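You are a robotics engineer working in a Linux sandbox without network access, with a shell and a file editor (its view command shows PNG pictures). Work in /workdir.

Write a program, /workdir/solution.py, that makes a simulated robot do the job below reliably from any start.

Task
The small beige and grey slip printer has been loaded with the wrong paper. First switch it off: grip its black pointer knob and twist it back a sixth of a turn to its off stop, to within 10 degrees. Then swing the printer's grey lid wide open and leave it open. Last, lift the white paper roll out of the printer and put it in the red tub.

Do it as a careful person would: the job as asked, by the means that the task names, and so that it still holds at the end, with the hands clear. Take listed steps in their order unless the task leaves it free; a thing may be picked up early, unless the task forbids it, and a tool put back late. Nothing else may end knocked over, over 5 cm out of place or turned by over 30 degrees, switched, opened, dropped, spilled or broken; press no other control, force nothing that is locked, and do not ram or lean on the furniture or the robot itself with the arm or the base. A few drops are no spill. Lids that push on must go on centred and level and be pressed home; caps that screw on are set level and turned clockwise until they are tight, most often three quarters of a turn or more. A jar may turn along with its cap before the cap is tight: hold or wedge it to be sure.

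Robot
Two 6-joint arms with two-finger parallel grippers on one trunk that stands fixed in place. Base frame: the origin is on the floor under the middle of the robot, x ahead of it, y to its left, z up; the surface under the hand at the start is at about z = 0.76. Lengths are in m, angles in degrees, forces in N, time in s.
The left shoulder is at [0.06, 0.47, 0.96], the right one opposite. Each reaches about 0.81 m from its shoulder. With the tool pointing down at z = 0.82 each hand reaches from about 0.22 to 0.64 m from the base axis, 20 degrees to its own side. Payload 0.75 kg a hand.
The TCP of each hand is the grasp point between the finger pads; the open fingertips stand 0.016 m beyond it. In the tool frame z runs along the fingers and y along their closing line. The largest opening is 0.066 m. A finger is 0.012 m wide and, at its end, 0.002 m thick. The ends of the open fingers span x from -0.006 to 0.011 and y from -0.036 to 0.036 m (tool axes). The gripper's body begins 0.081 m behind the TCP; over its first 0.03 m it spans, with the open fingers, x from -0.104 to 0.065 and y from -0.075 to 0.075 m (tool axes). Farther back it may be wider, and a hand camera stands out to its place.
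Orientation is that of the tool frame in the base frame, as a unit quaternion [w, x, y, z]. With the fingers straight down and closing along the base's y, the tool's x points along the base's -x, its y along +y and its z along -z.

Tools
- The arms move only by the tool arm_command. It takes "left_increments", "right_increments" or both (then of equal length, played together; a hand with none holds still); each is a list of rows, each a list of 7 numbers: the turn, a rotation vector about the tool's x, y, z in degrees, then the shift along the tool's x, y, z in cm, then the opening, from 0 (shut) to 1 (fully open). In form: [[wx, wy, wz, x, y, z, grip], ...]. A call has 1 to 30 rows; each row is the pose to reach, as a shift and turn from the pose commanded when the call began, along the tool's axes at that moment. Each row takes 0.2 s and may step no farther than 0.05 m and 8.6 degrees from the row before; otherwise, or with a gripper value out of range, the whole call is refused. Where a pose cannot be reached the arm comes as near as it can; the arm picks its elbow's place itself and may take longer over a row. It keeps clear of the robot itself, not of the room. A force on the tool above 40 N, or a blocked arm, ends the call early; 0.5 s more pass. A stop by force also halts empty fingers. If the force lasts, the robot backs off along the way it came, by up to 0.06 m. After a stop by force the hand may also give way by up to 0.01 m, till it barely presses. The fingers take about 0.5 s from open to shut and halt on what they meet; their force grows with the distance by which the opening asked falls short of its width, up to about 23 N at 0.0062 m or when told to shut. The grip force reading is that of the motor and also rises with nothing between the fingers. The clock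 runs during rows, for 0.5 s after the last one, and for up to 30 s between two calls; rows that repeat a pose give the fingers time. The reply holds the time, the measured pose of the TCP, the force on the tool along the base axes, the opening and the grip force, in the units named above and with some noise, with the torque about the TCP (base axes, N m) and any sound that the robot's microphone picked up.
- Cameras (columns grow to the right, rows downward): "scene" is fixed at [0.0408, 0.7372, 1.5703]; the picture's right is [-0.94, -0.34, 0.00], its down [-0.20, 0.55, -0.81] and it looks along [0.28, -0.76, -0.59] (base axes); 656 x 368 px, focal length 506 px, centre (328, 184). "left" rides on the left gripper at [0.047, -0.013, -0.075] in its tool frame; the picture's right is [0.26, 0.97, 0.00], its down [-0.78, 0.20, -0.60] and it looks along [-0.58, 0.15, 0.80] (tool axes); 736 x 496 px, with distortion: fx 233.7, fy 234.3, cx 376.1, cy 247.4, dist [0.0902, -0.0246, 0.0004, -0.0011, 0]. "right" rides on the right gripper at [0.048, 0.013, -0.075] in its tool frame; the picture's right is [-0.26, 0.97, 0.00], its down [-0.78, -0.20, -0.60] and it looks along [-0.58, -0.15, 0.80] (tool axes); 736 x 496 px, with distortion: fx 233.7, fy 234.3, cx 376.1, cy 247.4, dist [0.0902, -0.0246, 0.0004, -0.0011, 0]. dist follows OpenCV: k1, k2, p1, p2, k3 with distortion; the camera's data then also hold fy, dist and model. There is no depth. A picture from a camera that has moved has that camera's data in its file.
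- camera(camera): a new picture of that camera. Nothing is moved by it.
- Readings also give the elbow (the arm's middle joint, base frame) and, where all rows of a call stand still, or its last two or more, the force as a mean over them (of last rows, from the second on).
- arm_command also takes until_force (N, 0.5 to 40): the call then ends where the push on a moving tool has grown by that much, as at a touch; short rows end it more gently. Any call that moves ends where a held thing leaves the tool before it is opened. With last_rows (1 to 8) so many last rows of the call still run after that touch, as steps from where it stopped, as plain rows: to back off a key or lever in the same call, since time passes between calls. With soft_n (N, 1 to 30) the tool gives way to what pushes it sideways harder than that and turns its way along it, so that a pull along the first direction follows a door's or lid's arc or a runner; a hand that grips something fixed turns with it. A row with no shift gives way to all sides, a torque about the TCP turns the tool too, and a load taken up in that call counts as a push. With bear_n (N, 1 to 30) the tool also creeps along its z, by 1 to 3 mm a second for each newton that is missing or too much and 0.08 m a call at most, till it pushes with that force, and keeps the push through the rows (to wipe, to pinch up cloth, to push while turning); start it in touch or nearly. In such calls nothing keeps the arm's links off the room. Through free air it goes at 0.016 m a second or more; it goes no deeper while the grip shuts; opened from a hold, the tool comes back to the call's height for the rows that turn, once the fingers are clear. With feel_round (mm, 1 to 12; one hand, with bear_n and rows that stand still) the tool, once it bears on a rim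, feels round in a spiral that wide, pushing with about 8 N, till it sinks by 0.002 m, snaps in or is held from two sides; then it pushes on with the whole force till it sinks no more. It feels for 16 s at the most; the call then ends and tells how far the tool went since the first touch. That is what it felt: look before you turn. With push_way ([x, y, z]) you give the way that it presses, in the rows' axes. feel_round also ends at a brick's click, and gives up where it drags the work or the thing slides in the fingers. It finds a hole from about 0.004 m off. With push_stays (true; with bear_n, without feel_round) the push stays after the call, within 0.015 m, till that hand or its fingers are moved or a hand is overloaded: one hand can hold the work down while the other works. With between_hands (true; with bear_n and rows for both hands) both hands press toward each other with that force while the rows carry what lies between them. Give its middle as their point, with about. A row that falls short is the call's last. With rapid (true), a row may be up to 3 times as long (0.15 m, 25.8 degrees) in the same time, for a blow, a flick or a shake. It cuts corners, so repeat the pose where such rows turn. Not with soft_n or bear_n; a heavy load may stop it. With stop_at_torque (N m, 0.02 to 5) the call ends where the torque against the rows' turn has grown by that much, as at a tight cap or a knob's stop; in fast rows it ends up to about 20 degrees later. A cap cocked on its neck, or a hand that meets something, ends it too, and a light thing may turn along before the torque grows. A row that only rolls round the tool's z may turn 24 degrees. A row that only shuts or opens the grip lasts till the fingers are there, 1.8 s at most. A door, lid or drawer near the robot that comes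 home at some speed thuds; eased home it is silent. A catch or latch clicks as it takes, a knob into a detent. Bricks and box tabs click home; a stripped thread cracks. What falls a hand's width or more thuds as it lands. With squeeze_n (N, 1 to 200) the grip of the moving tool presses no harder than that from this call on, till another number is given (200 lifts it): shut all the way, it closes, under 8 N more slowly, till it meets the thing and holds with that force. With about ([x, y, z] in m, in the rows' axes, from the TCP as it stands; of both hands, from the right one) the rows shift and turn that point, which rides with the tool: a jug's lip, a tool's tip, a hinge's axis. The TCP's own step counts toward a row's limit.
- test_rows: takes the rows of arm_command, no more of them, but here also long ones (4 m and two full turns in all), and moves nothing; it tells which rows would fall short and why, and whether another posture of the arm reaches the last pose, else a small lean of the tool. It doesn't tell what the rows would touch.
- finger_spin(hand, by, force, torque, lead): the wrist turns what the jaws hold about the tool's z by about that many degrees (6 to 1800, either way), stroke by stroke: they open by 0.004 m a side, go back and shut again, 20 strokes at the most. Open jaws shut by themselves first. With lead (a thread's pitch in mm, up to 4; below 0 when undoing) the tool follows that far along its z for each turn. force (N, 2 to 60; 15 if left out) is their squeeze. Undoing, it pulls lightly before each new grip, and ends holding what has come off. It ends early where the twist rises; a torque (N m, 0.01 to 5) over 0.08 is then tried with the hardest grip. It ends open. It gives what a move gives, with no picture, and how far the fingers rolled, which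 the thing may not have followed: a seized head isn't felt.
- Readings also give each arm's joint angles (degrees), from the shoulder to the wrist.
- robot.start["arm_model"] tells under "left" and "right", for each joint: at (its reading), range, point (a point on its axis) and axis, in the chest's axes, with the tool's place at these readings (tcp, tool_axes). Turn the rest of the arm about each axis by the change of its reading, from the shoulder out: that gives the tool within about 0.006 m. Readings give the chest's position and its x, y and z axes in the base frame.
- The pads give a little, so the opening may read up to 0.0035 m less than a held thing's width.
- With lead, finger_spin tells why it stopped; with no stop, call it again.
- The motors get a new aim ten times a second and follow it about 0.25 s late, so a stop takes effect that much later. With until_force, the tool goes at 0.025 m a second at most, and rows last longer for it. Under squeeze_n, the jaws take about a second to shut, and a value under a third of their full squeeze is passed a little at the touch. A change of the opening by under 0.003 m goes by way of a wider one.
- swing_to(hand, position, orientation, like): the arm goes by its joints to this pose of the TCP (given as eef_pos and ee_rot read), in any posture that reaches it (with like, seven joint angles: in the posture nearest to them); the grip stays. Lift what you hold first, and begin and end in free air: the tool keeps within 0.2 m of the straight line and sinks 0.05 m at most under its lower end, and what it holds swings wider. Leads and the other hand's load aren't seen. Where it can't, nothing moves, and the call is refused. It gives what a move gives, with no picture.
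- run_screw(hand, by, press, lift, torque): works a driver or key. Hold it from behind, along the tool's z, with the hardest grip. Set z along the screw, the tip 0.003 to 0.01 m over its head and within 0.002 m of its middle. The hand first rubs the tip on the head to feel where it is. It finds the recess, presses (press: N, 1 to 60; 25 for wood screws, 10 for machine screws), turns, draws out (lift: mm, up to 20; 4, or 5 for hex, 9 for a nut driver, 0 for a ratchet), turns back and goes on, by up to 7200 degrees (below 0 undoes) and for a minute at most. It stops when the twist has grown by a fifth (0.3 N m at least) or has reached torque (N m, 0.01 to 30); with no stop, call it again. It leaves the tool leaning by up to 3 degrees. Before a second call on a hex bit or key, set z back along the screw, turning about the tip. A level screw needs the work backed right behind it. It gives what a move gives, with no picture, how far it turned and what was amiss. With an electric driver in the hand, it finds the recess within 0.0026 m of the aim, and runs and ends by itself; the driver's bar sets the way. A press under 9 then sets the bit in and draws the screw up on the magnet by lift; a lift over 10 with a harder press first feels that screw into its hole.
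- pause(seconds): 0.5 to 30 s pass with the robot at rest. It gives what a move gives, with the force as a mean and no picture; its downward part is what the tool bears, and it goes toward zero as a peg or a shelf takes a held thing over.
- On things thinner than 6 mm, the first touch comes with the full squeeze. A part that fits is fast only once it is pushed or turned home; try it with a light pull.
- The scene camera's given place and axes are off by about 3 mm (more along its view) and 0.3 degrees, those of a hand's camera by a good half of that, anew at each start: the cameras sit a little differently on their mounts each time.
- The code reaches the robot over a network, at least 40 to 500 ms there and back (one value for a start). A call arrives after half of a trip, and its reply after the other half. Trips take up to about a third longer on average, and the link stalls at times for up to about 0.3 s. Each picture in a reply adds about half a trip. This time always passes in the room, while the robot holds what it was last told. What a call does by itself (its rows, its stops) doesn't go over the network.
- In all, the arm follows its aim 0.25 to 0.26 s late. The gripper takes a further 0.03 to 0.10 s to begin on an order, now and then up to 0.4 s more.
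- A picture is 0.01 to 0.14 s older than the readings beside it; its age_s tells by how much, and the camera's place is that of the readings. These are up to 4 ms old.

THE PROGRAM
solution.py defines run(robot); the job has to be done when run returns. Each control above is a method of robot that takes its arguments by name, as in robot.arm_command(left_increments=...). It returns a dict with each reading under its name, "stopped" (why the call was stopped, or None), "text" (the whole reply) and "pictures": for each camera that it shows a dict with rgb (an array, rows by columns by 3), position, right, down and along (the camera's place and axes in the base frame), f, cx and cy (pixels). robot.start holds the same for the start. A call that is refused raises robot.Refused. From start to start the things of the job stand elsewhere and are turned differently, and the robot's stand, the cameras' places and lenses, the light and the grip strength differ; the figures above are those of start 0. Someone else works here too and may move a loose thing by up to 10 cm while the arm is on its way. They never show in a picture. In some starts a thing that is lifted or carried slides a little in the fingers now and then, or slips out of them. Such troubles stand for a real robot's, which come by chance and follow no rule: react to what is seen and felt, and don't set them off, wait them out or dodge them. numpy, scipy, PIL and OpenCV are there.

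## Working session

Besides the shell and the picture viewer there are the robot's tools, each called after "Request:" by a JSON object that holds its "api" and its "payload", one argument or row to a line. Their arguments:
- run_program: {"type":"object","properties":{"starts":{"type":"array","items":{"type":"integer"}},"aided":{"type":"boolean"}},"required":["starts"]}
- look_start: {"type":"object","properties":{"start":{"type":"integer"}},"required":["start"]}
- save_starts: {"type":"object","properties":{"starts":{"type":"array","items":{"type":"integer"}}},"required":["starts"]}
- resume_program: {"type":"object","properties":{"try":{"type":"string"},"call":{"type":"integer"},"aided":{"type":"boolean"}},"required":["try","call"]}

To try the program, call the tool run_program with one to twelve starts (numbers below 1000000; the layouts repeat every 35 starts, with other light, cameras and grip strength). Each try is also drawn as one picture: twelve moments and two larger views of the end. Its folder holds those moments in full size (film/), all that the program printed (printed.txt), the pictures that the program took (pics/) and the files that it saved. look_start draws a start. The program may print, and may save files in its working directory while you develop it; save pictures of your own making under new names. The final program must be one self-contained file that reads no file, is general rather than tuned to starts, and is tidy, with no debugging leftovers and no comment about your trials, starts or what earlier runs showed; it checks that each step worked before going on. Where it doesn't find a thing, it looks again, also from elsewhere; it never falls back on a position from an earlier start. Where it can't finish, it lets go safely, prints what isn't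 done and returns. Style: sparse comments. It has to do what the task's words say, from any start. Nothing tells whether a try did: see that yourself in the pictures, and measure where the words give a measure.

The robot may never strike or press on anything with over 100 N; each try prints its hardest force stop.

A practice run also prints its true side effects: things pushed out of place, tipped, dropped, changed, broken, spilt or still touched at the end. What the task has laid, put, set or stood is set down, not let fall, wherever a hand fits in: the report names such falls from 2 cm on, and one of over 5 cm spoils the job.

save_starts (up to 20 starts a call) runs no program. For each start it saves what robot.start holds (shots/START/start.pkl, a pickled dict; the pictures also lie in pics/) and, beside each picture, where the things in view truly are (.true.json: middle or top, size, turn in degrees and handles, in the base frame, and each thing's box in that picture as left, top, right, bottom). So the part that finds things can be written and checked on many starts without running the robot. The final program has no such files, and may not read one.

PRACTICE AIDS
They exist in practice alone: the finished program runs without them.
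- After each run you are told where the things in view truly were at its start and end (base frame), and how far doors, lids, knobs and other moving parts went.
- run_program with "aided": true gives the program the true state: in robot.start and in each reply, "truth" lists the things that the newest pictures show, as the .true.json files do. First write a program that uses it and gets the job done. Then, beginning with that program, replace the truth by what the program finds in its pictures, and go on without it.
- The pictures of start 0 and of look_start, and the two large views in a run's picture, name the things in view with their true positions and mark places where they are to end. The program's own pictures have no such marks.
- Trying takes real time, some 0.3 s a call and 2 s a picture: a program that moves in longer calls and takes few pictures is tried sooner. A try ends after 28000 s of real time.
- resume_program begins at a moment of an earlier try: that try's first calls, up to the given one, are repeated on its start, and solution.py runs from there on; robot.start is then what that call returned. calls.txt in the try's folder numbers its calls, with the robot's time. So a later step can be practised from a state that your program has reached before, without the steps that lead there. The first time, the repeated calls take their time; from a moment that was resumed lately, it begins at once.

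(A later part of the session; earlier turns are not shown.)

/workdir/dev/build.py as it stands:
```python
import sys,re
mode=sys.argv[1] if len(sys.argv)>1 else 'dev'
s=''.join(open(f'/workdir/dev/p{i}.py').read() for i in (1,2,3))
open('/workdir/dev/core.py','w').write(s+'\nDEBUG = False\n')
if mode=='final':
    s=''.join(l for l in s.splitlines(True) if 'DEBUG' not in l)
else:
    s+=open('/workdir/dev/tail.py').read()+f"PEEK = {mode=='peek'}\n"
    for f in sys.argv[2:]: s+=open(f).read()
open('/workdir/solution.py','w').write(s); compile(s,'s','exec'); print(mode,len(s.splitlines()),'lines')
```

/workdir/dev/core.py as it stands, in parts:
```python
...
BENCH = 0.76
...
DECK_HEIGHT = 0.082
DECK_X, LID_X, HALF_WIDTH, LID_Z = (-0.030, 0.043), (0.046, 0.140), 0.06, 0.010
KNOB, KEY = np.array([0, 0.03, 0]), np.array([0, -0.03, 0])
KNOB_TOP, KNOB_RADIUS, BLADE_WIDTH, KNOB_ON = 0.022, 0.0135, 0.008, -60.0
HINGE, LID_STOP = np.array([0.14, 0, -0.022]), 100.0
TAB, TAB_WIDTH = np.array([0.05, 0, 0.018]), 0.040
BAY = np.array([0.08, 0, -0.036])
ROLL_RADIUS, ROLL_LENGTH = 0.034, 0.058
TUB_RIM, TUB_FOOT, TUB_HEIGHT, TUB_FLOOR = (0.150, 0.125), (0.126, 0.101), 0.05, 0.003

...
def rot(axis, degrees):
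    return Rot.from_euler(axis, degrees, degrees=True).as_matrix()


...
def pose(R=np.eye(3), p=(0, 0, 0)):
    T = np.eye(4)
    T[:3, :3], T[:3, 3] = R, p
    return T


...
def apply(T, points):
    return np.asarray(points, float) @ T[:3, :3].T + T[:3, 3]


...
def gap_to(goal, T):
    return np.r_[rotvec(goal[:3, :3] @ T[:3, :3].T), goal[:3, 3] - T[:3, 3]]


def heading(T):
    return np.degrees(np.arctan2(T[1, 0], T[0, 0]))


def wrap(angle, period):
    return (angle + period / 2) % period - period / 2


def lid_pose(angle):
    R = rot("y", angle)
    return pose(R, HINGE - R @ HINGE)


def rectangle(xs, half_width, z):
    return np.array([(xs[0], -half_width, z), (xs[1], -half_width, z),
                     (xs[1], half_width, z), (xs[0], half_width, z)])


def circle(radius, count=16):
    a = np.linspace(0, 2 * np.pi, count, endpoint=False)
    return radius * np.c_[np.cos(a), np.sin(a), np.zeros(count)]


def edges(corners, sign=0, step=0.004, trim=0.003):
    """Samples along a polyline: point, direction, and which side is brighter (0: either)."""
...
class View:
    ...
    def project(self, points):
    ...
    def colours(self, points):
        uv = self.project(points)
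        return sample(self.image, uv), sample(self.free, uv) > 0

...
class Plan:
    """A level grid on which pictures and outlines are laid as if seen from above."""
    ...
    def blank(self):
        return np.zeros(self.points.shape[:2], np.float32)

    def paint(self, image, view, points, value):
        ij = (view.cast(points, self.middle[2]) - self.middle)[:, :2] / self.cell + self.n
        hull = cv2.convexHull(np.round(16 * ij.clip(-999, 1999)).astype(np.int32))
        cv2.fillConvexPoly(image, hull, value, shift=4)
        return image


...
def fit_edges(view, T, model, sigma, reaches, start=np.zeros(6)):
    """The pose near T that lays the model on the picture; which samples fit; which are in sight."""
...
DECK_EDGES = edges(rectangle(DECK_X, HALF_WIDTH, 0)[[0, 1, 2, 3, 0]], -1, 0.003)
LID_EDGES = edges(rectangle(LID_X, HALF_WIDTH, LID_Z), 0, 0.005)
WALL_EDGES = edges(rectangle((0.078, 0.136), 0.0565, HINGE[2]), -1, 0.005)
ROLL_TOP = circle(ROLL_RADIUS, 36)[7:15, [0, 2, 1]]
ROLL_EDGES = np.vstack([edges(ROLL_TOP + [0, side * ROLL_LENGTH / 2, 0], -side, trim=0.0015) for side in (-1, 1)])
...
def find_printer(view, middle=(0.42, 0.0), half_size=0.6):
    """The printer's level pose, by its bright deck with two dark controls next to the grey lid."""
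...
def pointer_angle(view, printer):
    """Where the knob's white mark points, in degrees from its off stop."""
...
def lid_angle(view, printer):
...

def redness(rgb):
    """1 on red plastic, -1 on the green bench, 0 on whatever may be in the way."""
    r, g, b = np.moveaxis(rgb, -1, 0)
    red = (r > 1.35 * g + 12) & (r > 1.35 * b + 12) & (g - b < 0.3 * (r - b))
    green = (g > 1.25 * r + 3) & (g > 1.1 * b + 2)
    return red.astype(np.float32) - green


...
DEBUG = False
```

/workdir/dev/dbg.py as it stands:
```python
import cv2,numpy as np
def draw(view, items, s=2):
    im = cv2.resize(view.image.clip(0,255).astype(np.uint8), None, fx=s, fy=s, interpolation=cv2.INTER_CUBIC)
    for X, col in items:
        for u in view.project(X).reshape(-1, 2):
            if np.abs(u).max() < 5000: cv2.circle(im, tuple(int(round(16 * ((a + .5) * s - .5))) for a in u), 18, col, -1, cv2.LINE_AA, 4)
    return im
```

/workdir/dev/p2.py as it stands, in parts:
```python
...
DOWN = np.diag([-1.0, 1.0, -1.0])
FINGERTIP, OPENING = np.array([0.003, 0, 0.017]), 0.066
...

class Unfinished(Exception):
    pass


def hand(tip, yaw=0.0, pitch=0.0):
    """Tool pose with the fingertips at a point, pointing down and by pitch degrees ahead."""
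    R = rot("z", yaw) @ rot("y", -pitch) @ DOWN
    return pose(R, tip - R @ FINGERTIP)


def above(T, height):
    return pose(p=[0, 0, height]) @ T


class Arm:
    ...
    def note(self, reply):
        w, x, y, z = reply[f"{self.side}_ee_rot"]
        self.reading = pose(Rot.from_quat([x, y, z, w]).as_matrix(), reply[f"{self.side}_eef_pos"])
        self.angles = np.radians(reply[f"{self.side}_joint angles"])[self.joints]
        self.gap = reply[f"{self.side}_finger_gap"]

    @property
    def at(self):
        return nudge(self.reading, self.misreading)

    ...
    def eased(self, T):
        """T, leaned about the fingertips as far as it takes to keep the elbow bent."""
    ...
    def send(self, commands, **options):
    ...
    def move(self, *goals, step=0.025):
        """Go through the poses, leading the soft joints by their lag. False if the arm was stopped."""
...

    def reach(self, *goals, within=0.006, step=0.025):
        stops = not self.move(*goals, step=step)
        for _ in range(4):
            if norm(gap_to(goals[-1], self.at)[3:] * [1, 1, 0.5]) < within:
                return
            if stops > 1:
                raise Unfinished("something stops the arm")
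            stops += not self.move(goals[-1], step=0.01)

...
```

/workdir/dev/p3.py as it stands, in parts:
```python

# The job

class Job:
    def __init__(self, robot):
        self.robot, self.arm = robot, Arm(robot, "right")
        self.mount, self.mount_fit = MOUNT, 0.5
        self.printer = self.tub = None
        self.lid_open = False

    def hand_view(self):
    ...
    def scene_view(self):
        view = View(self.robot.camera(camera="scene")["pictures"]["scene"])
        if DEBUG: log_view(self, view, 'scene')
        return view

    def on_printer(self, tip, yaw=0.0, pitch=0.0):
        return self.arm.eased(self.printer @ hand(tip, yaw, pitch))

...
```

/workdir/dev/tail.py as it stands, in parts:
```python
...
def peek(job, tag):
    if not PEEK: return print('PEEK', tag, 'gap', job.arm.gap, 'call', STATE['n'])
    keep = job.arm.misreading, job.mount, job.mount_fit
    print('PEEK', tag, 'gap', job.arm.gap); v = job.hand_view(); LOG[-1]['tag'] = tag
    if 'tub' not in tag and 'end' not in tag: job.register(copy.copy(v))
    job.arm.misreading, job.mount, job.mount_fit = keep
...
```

```bash
cd /workdir; python - <<'E'
s=open('dev/p1.py').read()
s=s[:s.index('def redness(')]+'''def colour_classes(rgb):
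    r, g, b = np.moveaxis(rgb, -1, 0)
    red = (r > 1.35 * g + 12) & (r > 1.35 * b + 12) & (g - b < 0.3 * (r - b))
    green = (g > 1.25 * r + 3) & (g > 1.1 * b + 2)
    white = rgb.min(-1) > np.maximum(0.8 * rgb.max(-1), 110)
    return np.float32(red), np.float32(green), np.float32(white)


def match_outline(view, evidence, shape, place, half_size, surround):
    """Score and level pose at which the shape covers the most evidence and its surround the least."""
    yaw = 0
    for size, cell, turns in ((half_size, 0.005, range(-90, 90, 30)), (0.17, 0.003, range(-90, 90, 6)),
                              (0.14, 0.0015, range(-6, 7, 2))):
        plan, patch = Plan(place, size, cell), Plan(place, 0.14, cell)
        rgb, free = view.colours(plan.points)
        seen, results = evidence(*colour_classes(rgb)) * free, []
        for turn in turns:
            inside = patch.paint(patch.blank(), view, apply(pose(rot("z", yaw + turn), place), shape), 1)
            ring = cv2.dilate(inside, None, iterations=round(0.01 / cell)) - inside
            model = inside / inside.sum() - surround * ring / ring.sum()
            score = cv2.filter2D(seen, -1, model, borderType=cv2.BORDER_CONSTANT)
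            results.append((score.max(), yaw + turn, plan.points[score > score.max() - 0.004]))
        best, yaw, places = max(results, key=lambda r: r[0])
        place = places[norm(places - np.median(places, axis=0), axis=1).argmin()]
    if DEBUG: print('   outline', round(float(best), 2), place.round(3), yaw, (1000 * np.ptp(places, axis=0)).round(1))
    return best, pose(rot("z", wrap(yaw, 180)), place)


def find_tub(view, middle=(0.42, 0.0), half_size=0.7):
    """The pose of the tub's rim, with x along its length."""
    corners = np.array([(1, 1, 0), (-1, 1, 0), (-1, -1, 0), (1, -1, 0)])
    shape = np.vstack([corner * [a / 2 - 0.014, b / 2 - 0.014, 0] + circle(0.013) + [0, 0, z]
                       for corner in corners for (a, b), z in ((TUB_RIM, 0), (TUB_FOOT, -TUB_HEIGHT))])
    score, tub = match_outline(view, lambda red, green, white: red - green, shape,
                               [*middle, BENCH + TUB_HEIGHT], half_size, 0)
    return tub if score > 0.2 else None


def fit_roll(view, roll):
    hull = cv2.convexHull(np.float32(view.project(apply(roll, ROLL_RIMS))), returnPoints=False)[:, 0]
    model = edges(ROLL_RIMS[[*hull, hull[0]]], trim=0.002)
    up = np.abs(roll[2, :3])
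    roll, good, seen = fit_edges(view, roll, model, [*(1e-5 + 0.2 * up), *(0.01 - 0.007 * up)], (10, 7, 4, 3, 2))
    if DEBUG: print('   roll fit', good.sum(), seen.sum(), len(seen), roll[:3, 3].round(3), up.round())
    return good.sum() / max(seen.sum(), 0.7 * len(seen)), roll


def find_roll(view, middle=(0.42, 0.0), half_size=0.6):
    """The pose of a roll that lies or stands on the bench or in the tub, with y along its axis."""
    fits = []
    for rest in (np.eye(4), pose(rot("x", 90))):
        score, T = match_outline(view, lambda red, green, white: white - red - green, apply(rest, ROLL_RIMS),
                                 [*middle, BENCH + ROLL_RADIUS], half_size, 1)
        if score > 1:
            fits.append(fit_roll(view, T @ rest))
    share, roll = max(fits, key=lambda f: f[0], default=(0, None))
    return roll if share > 0.6 else None
'''
s=s.replace('''ROLL_TOP = ''','''ROLL_RIMS = np.vstack([circle(ROLL_RADIUS, 32)[:, [0, 2, 1]] + [0, side * ROLL_LENGTH / 2, 0] for side in (-1, 1)])
ROLL_TOP = ''')
s=s.replace('''WALL_EDGES = edges(rectangle((0.078, 0.136), 0.0565, HINGE[2]), -1, 0.005)''','''WALL_EDGES = np.vstack([edges(side, -1) for side in rectangle((0.078, 0.134), 0.0565, HINGE[2]).reshape(2, 2, 3)])''')
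s=s.replace("TUB_RIM, TUB_FOOT, TUB_HEIGHT, TUB_FLOOR = (0.150, 0.125), (0.126, 0.101), 0.05, 0.003","TUB_RIM, TUB_FOOT, TUB_HEIGHT, TUB_DEPTH = (0.150, 0.125), (0.126, 0.101), 0.048, 0.045")
open('dev/p1.py','w').write(s)

s=open('dev/p2.py').read()
s=s.replace("class Unfinished(Exception)","class Trouble(Exception)")
s=s.replace('''        self.gap = reply[f"{self.side}_finger_gap"]
''','''        self.gap, self.support = reply[f"{self.side}_finger_gap"], reply[f"{self.side}_force"][2]
''')
s=s[:s.index('    def reach(')]+'''    def miss(self, goal):
        return norm(gap_to(goal, self.at)[3:] * [1, 1, 0.5])

    def reach(self, *goals, within=0.006, step=0.025):
        going = self.move(*goals, step=step)
        for _ in range(3):
            miss = self.miss(goals[-1])
            if going and miss > within:
                going = self.move(goals[-1], step=0.01) and self.miss(goals[-1]) < max(0.8 * miss, 0.004)
        if not going:
            raise Trouble("the arm was stopped on its way")

    def lower(self, goal, margin, beyond=0.0):
        """Come down on the goal, the last part in short steps. True if a touch ended it."""
        if not self.move(above(goal, margin), step=0.008):
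            return True
        unloaded = max(self.support, 4)
        for height in np.arange(margin - 0.003, -beyond - 0.001, -0.003):
            going = self.move(above(goal, height))
            if not going or self.at[2, 3] - goal[2, 3] > height + 0.001 and self.support > unloaded + 5:
                return True
        return False

    def fingers(self, gap, **options):
        self.grip, before = gap / OPENING, np.inf
        for _ in range(6):
            self.send([self.command] * 2, **options)
            if abs(self.gap - gap) < 0.001 or abs(self.gap - before) < 0.0005:
                break
            before = self.gap

    def holds(self, width):
        return self.grip == 0 and abs(self.gap - width) < 0.005
'''
open('dev/p2.py','w').write(s)

s=open('dev/p3.py').read()
s=s.replace('''        self.printer = self.tub = None
        self.lid_open = False
''','''        self.printer = self.tub = self.knob = self.lid = self.held = None
''')
s=s[:s.index('    def on_printer(')]+'''    def search(self, find, name):
        """Places at which the thing may be: by the scene camera, then by the hand's from over the bench."""
        for y in (None, -0.2, -0.38, -0.02):
            if y is not None:
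                self.arm.reach(self.arm.eased(hand([0.27, y, BENCH + 0.25])))
            for look in [self.scene_view] if y is None else [self.hand_view, self.scene_view]:
                found = find(look())
                if found is not None:
                    yield found
        raise Trouble(f"the {name} is not to be seen")

    def on_printer(self, point, yaw=0.0, pitch=0.0, depth=0.0):
        return self.arm.eased(self.printer @ hand(point, yaw, pitch)) @ pose(p=[0, 0, depth])

    def register(self, view, guess=None):
        """Correct the arm's idea of where it is by the printer's edges in a hand picture."""
        sigma = [0.012] * 3 + [0.005] * 3 if guess is None else [0.06] * 3 + [0.015] * 3
        guess = self.printer if guess is None else guess
        fits = []
        for dx, dy in ((0, 0), (0.006, 0), (-0.006, 0), (0, 0.006), (0, -0.006)):
            for rear in (LID_EDGES, WALL_EDGES):
                T, good, seen = fit_edges(view, guess, np.vstack([DECK_EDGES, rear]), sigma,
                                          (12, 8, 5, 3, 2), [0, 0, 0, dx, dy, 0])
                fits.append((good.sum() / max(seen.sum(), 50), T))
            share, T = max(fits, key=lambda f: f[0])
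            if share > 0.93:
                break
        if DEBUG: print('  REG', len(fits), round(share, 2), seen.sum(), (gap_to(T, self.printer) * ([57.3] * 3 + [1000] * 3)).round(1), 'tip', (1000 * apply(inv(T) @ self.arm.at, FINGERTIP)).round(1))
        if share < 0.75:
            return False
        fix = self.printer @ inv(T)
        self.arm.misreading = gap_to(fix @ self.arm.at, self.arm.reading)
        view.T = fix @ view.T
        return True

    def locate_printer(self):
        for self.printer in self.search(find_printer, "printer"):
            for _ in range(3):
                self.arm.reach(self.on_printer([-0.03, 0, 0.13], 0, 5))
                view = self.hand_view()
                seen = find_printer(view, self.printer[:2, 3], 0.25)
                if seen is not None and norm(gap_to(seen, self.printer) * [0, 0, 0.3, 1, 1, 0]) > 0.04:
                    self.printer = seen
                elif self.register(view, self.printer if seen is None else seen):
                    return
            self.printer = None

    def look_from(self, point, yaw=0.0, pitch=0.0):
        if self.printer is None:
            self.locate_printer()
        goal = self.on_printer(point, yaw, pitch)
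        for _ in range(3):
            self.arm.reach(goal, within=0.004)
            view = self.hand_view()
            if self.register(view) and self.arm.miss(goal) < 0.008:
                return view
        raise Trouble("the printer is not where it was")

    def look_down_on(self, T):
        self.arm.reach(self.arm.eased(hand([T[0, 3] - 0.03, T[1, 3], BENCH + 0.19])))
        return self.hand_view()

    def rise_to(self, height):
        way = BENCH + height - apply(self.arm.at, FINGERTIP)[2]
        if way > 0:
            self.arm.reach(self.arm.eased(above(self.arm.at, way)), step=0.012)

    def park_left_arm(self):
        left = Arm(self.robot, "left")
        for _ in range(3):
            if left.at[1, 3] < 0.3:
                left.move(pose(DOWN, [0.26, 0.4, 1.15]))

    # The knob

    def knob_is_off(self):
        for point in ([-0.01, 0.02, 0.06], [0.01, 0.01, 0.05], [-0.03, 0.02, 0.05]):
            self.knob = pointer_angle(self.look_from(point), self.printer)
            if DEBUG: print('KNOB', self.knob)
            if self.knob is not None:
                return abs(self.knob) < 5
        raise Trouble("the knob's pointer is not to be seen")

    def twist_knob(self):
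        def on_blade(angle):
            return self.on_printer(KNOB + [0, 0, KNOB_TOP - 0.006], angle, depth=0.006)

        self.look_from(KNOB + [0, 0, 0.04], self.knob)
        self.arm.fingers(0.03)
        self.arm.lower(on_blade(self.knob), 0.009)
        self.arm.fingers(0, squeeze_n=15)
        if DEBUG: peek(self, 'knob grip')
        if self.arm.holds(BLADE_WIDTH):
            self.arm.move(*map(on_blade, np.linspace(self.knob, 6, 16)[1:]))
        if DEBUG: peek(self, 'knob turned')
        self.arm.fingers(0.03)
        self.rise_to(DECK_HEIGHT + 0.045)
        self.arm.fingers(OPENING)

    # The lid

    def lid_is_open(self):
        for point in ([0.02, 0, 0.07], [0.0, -0.01, 0.1]):
            self.lid = lid_angle(self.look_from(point, 0, 10), self.printer)
            if DEBUG: print('LID', self.lid)
            if self.lid is not None:
                return self.lid > LID_STOP - 10
        raise Trouble("the lid is not to be seen")

    def swing_lid(self):
        if self.lid:
            self.push_lid()
        else:
            self.lift_lid()

    def lift_lid(self):
        """Carry the lid by its tab well over its tipping point."""
        def on_tab(angle):
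            return self.on_printer(apply(lid_pose(angle), TAB), 0, 15 + angle / 3, depth=0.003)

        self.look_from(TAB + [0, 0, 0.03], 0, 15)
        self.arm.lower(on_tab(0), 0.009)
        self.arm.fingers(0, squeeze_n=12)
        if DEBUG: peek(self, 'tab grip')
        if self.arm.holds(TAB_WIDTH):
            self.arm.move(*map(on_tab, range(3, 82, 3)))
        if DEBUG: peek(self, 'arc end')
        self.arm.fingers(OPENING)
        self.rise_to(DECK_HEIGHT + 0.11)
        self.arm.reach(self.on_printer([0.05, 0, 0.11], 0, 20))

    def push_lid(self):
        def before_underside(angle, distance, height=0.045):
            x, _, z = apply(lid_pose(angle), [[x, 0, LID_Z] for x in LID_X[::-1]]).T
            return self.on_printer([np.interp(height, z, x) - distance, 0, height], 0, 45)

        self.arm.fingers(0.02)
        self.arm.reach(before_underside(self.lid, 0.045), within=0.004)
        self.arm.move(before_underside(LID_STOP, 0.007), step=0.006)
        if DEBUG: peek(self, 'push end')
        self.arm.reach(before_underside(self.lid, 0.06))
        self.arm.fingers(OPENING)

    # The roll

    def locate_tub(self):
        guesses = self.search(find_tub, "tub")
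        while True:
            guess = next(guesses) if self.tub is None else self.tub
            for _ in range(3):
                view = self.look_down_on(guess)
                self.tub = find_tub(view, guess[:2, 3], 0.3)
                if DEBUG: print('TUB', None if self.tub is None else self.tub[:2, 3].round(3))
                if self.tub is None:
                    break
                if norm(self.tub[:2, 3] - guess[:2, 3]) < 0.04:
                    return view
                guess, self.tub = self.tub, None

    def roll_is_in_tub(self):
        if self.arm.holds(ROLL_LENGTH):
            return False
        roll = find_roll(self.locate_tub(), self.tub[:2, 3], 0.09)
        if DEBUG: print('IN', None if roll is None else (1000 * (inv(self.tub) @ roll)[:3, 3]).round())
        return roll is not None and all(np.abs((inv(self.tub) @ roll)[:2, 3]) < np.array(TUB_RIM) / 2 - 0.02)

    def move_roll(self):
        if not self.arm.holds(ROLL_LENGTH):
            roll = self.roll_in_bay()
            if roll is not None:
                self.pick_roll(roll, 20)
            else:
                self.pick_roll(self.stray_roll(), 0)
        self.rise_to(CARRY_HEIGHT)
        if DEBUG: peek(self, 'lift end')
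        for _ in range(5):
            if self.tub is None:
                self.locate_tub()
            goal = self.carry_over(apply(self.tub, [0, 0, ROLL_RADIUS - TUB_DEPTH]))
            before, self.tub = self.tub, find_tub(self.hand_view(), self.tub[:2, 3], 0.25)
            if DEBUG: print('SHIFT', None if self.tub is None else (1000 * (self.tub - before)[:2, 3]).round())
            if self.tub is not None and norm(self.tub[:2, 3] - before[:2, 3]) < 0.012:
                return self.set_down(goal)
        raise Trouble("the tub does not stay in sight")

    def roll_in_bay(self):
        roll = pose(p=BAY)
        for point, pitch in (([0.03, 0, 0.07], 10), (BAY + [0, 0, ROLL_RADIUS + 0.02], 20)):
            view = self.look_from(point + [0, 1, 0] * roll[:3, 3], 0, pitch)
            T, good, _ = fit_edges(view, self.printer @ roll, ROLL_EDGES,
                                   [1e-5, 1e-5, 0.03, 0.001, 0.005, 0.001], (12, 8, 5, 3, 2))
            if DEBUG: print('ROLL', good.mean().round(2), (1000 * apply(inv(self.printer), T[:3, 3])).round(1))
            if good.mean() < 0.45:
                return None
            roll = inv(self.printer) @ T
        return T

    def stray_roll(self):
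        for guess in self.search(find_roll, "roll"):
            roll = find_roll(self.look_down_on(guess), guess[:2, 3], 0.15)
            if roll is not None:
                return roll

    def pick_roll(self, roll, pitch):
        goal = self.arm.eased(roll @ hand([0.002, 0, ROLL_RADIUS / 2], 0, pitch))
        self.arm.reach(above(goal, 0.027), within=0.0015)
        self.arm.lower(goal, 0.018)
        self.arm.fingers(0, squeeze_n=200)
        self.held = apply(inv(self.arm.at), roll[:3, 3])
        if DEBUG: peek(self, 'roll grip')
        if not self.arm.holds(ROLL_LENGTH):
            raise Trouble("the fingers missed the roll")

    def carry_over(self, place, yaw=0.0):
        """Bring the roll over a place; gives the tool pose that sets its middle there."""
        R = hand(place, yaw, 10)[:3, :3]
        goal = self.arm.eased(pose(R, place - R @ self.held))
        self.arm.reach(above(goal, BENCH + CARRY_HEIGHT - apply(goal, FINGERTIP)[2]))
        if not self.arm.holds(ROLL_LENGTH):
            raise Trouble("the roll slipped out")
        return goal

    def set_down(self, goal):
        self.arm.lower(goal, 0.018, 0.012)
        if DEBUG: peek(self, 'in tub')
        if self.arm.at[2, 3] > goal[2, 3] + 0.025:
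            raise Trouble("the roll did not get all the way down")
        self.arm.fingers(OPENING)
        self.rise_to(CARRY_HEIGHT)

    # Retrying

    def back_off(self):
        if not self.arm.holds(ROLL_LENGTH):
            self.arm.fingers(min(self.arm.gap + 0.02, OPENING))
            self.printer = None
            self.rise_to(0.2)
            self.arm.fingers(OPENING)

    def let_go(self):
        if self.arm.holds(ROLL_LENGTH):
            self.rise_to(CARRY_HEIGHT)
            self.set_down(self.carry_over(apply(self.printer, BAY), heading(self.printer)))
        self.back_off()

    def attempt(self, action):
        try:
            return action()
        except (Trouble, self.robot.Refused) as trouble:
            print(f"Trouble: {trouble}")
            if action != self.back_off:
                self.attempt(self.back_off)

    def achieve(self, is_done, action):
        for _ in range(ATTEMPTS):
            done = self.attempt(is_done)
            if done:
                return True
            if done is not None:
                self.attempt(action)
        return self.attempt(is_done)


def run(robot):
    job = Job(robot)
    steps = [("switch the printer off", job.knob_is_off, job.twist_knob),
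             ("swing the lid wide open", job.lid_is_open, job.swing_lid),
             ("put the roll in the tub", job.roll_is_in_tub, job.move_roll),
             ("see that the lid has stayed open", job.lid_is_open, job.swing_lid)]
    job.attempt(job.park_left_arm)
    job.tub = find_tub(job.scene_view())
    while steps and job.achieve(*steps[0][1:]):
        steps.pop(0)
    job.attempt(job.let_go)
    print("Not done: " + "; ".join(step[0] for step in steps) if steps else "Done.")
'''
s=s.replace('''# The job

''','''# The job

ATTEMPTS = 6
CARRY_HEIGHT = 0.155


''')
open('dev/p3.py','w').write(s)
E
python dev/build.py dev
cat > dev/off.py <<'E'
import sys,pickle,glob; sys.path.insert(0,'/workdir/dev')
import core; from core import *
from dbg import draw; from sheet import sheet
np.set_printoptions(suppress=True, linewidth=220, legacy='1.25')
def load(d): return pickle.load(open(d+'/log.pkl','rb'))
def view(l):
    v=View.__new__(View); v.__dict__.update(l['view']); v.image=cv2.GaussianBlur(l['rgb'].astype(np.float32),(0,0),.7); return v
E
python - <<'E'
import sys; sys.path.insert(0,'/workdir/dev')
from off import *
core.DEBUG=True
for s in (1,26):
    L=load(f'/workdir/runs/009_start{s}')
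    for l in L:
        if l['tag'] in('end',): print(s,l['tag'],l['truth']['paper roll']['centre']); find_roll(view(l),l['tub'][:2,3],.09)
        if l['tag'] in('over tub',): print(s,l['tag'],l['tub'][:2,3]); find_tub(view(l),l['tub'][:2,3],.25)
E
```

```text
dev 828 lines
1 over tub [ 0.306   -0.36525]
   outline 0.35 [ 0.299 -0.364  0.808] 74 [30.   7.5  0. ]
1 end [0.315, -0.355, 0.797]
   outline 1.74 [ 0.308 -0.364  0.794] 2 [0. 0. 0.]
   roll fit 83 84 84 [ 0.307 -0.364  0.795] [0. 0. 1.]
   outline 1.46 [ 0.306 -0.364  0.794] -70 [0. 0. 0.]
   roll fit 27 92 92 [ 0.304 -0.364  0.791] [0. 1. 0.]
26 over tub [ 0.44775 -0.27   ]
   outline 0.32 [ 0.446 -0.272  0.808] 32 [1.5 1.5 0. ]
26 end [0.448, -0.267, 0.797]
   outline 1.87 [ 0.45  -0.272  0.794] 2 [0. 0. 0.]
   roll fit 84 84 84 [ 0.449 -0.272  0.795] [0. 0. 1.]
   outline 1.58 [ 0.448 -0.272  0.794] -66 [1.5 1.5 0. ]
   roll fit 22 92 92 [ 0.45  -0.27   0.794] [0. 1. 0.]
```

```bash
cd /workdir; python - <<'E'
s=open('dev/p1.py').read()
s=s.replace('''def match_outline(view, evidence, shape, place, half_size, surround):''','''def match_outline(view, evidence, shape, middle, half_size, surround):''').replace('''    yaw = 0
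    for size''','''    place, yaw = middle, 0
    for size''').replace("place = places[norm(places - np.median(places, axis=0), axis=1).argmin()]","place = places[norm(places - middle, axis=1).argmin()]")
open('dev/p1.py','w').write(s)
s=open('dev/p3.py').read()
s=s.replace('''            goal = self.carry_over(apply(self.tub, [0, 0, ROLL_RADIUS - TUB_DEPTH]))
''','''            place = apply(self.tub, [0, 0, ROLL_RADIUS - TUB_DEPTH])
            self.carry_over(place)
''').replace("return self.set_down(goal)","return self.set_down(place)")
a=s.index('    def carry_over('); b=s.index("        self.arm.lower(goal, 0.018, 0.012)")
s=s[:a]+'''    def holding_roll_at(self, place, yaw, pitch):
        R = hand(place, yaw, pitch)[:3, :3]
        R = self.arm.eased(pose(R, place - R @ self.held))[:3, :3]
        return pose(R, place - R @ self.held)

    def carry_over(self, place, yaw=0.0):
        self.arm.reach(self.holding_roll_at([*place[:2], BENCH + CARRY_HEIGHT - ROLL_RADIUS / 2], yaw, 0))
        if not self.arm.holds(ROLL_LENGTH):
            raise Trouble("the roll slipped out")

    def set_down(self, place, yaw=0.0):
        goal = self.holding_roll_at(place, yaw, 10)
'''+s[b:]
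s=s.replace('''            self.set_down(self.carry_over(apply(self.printer, BAY), heading(self.printer)))
''','''            self.carry_over(apply(self.printer, BAY), heading(self.printer))
            self.set_down(apply(self.printer, BAY), heading(self.printer))
''')
open('dev/p3.py','w').write(s)
E
python dev/build.py dev
```

```text
dev 832 lines
```

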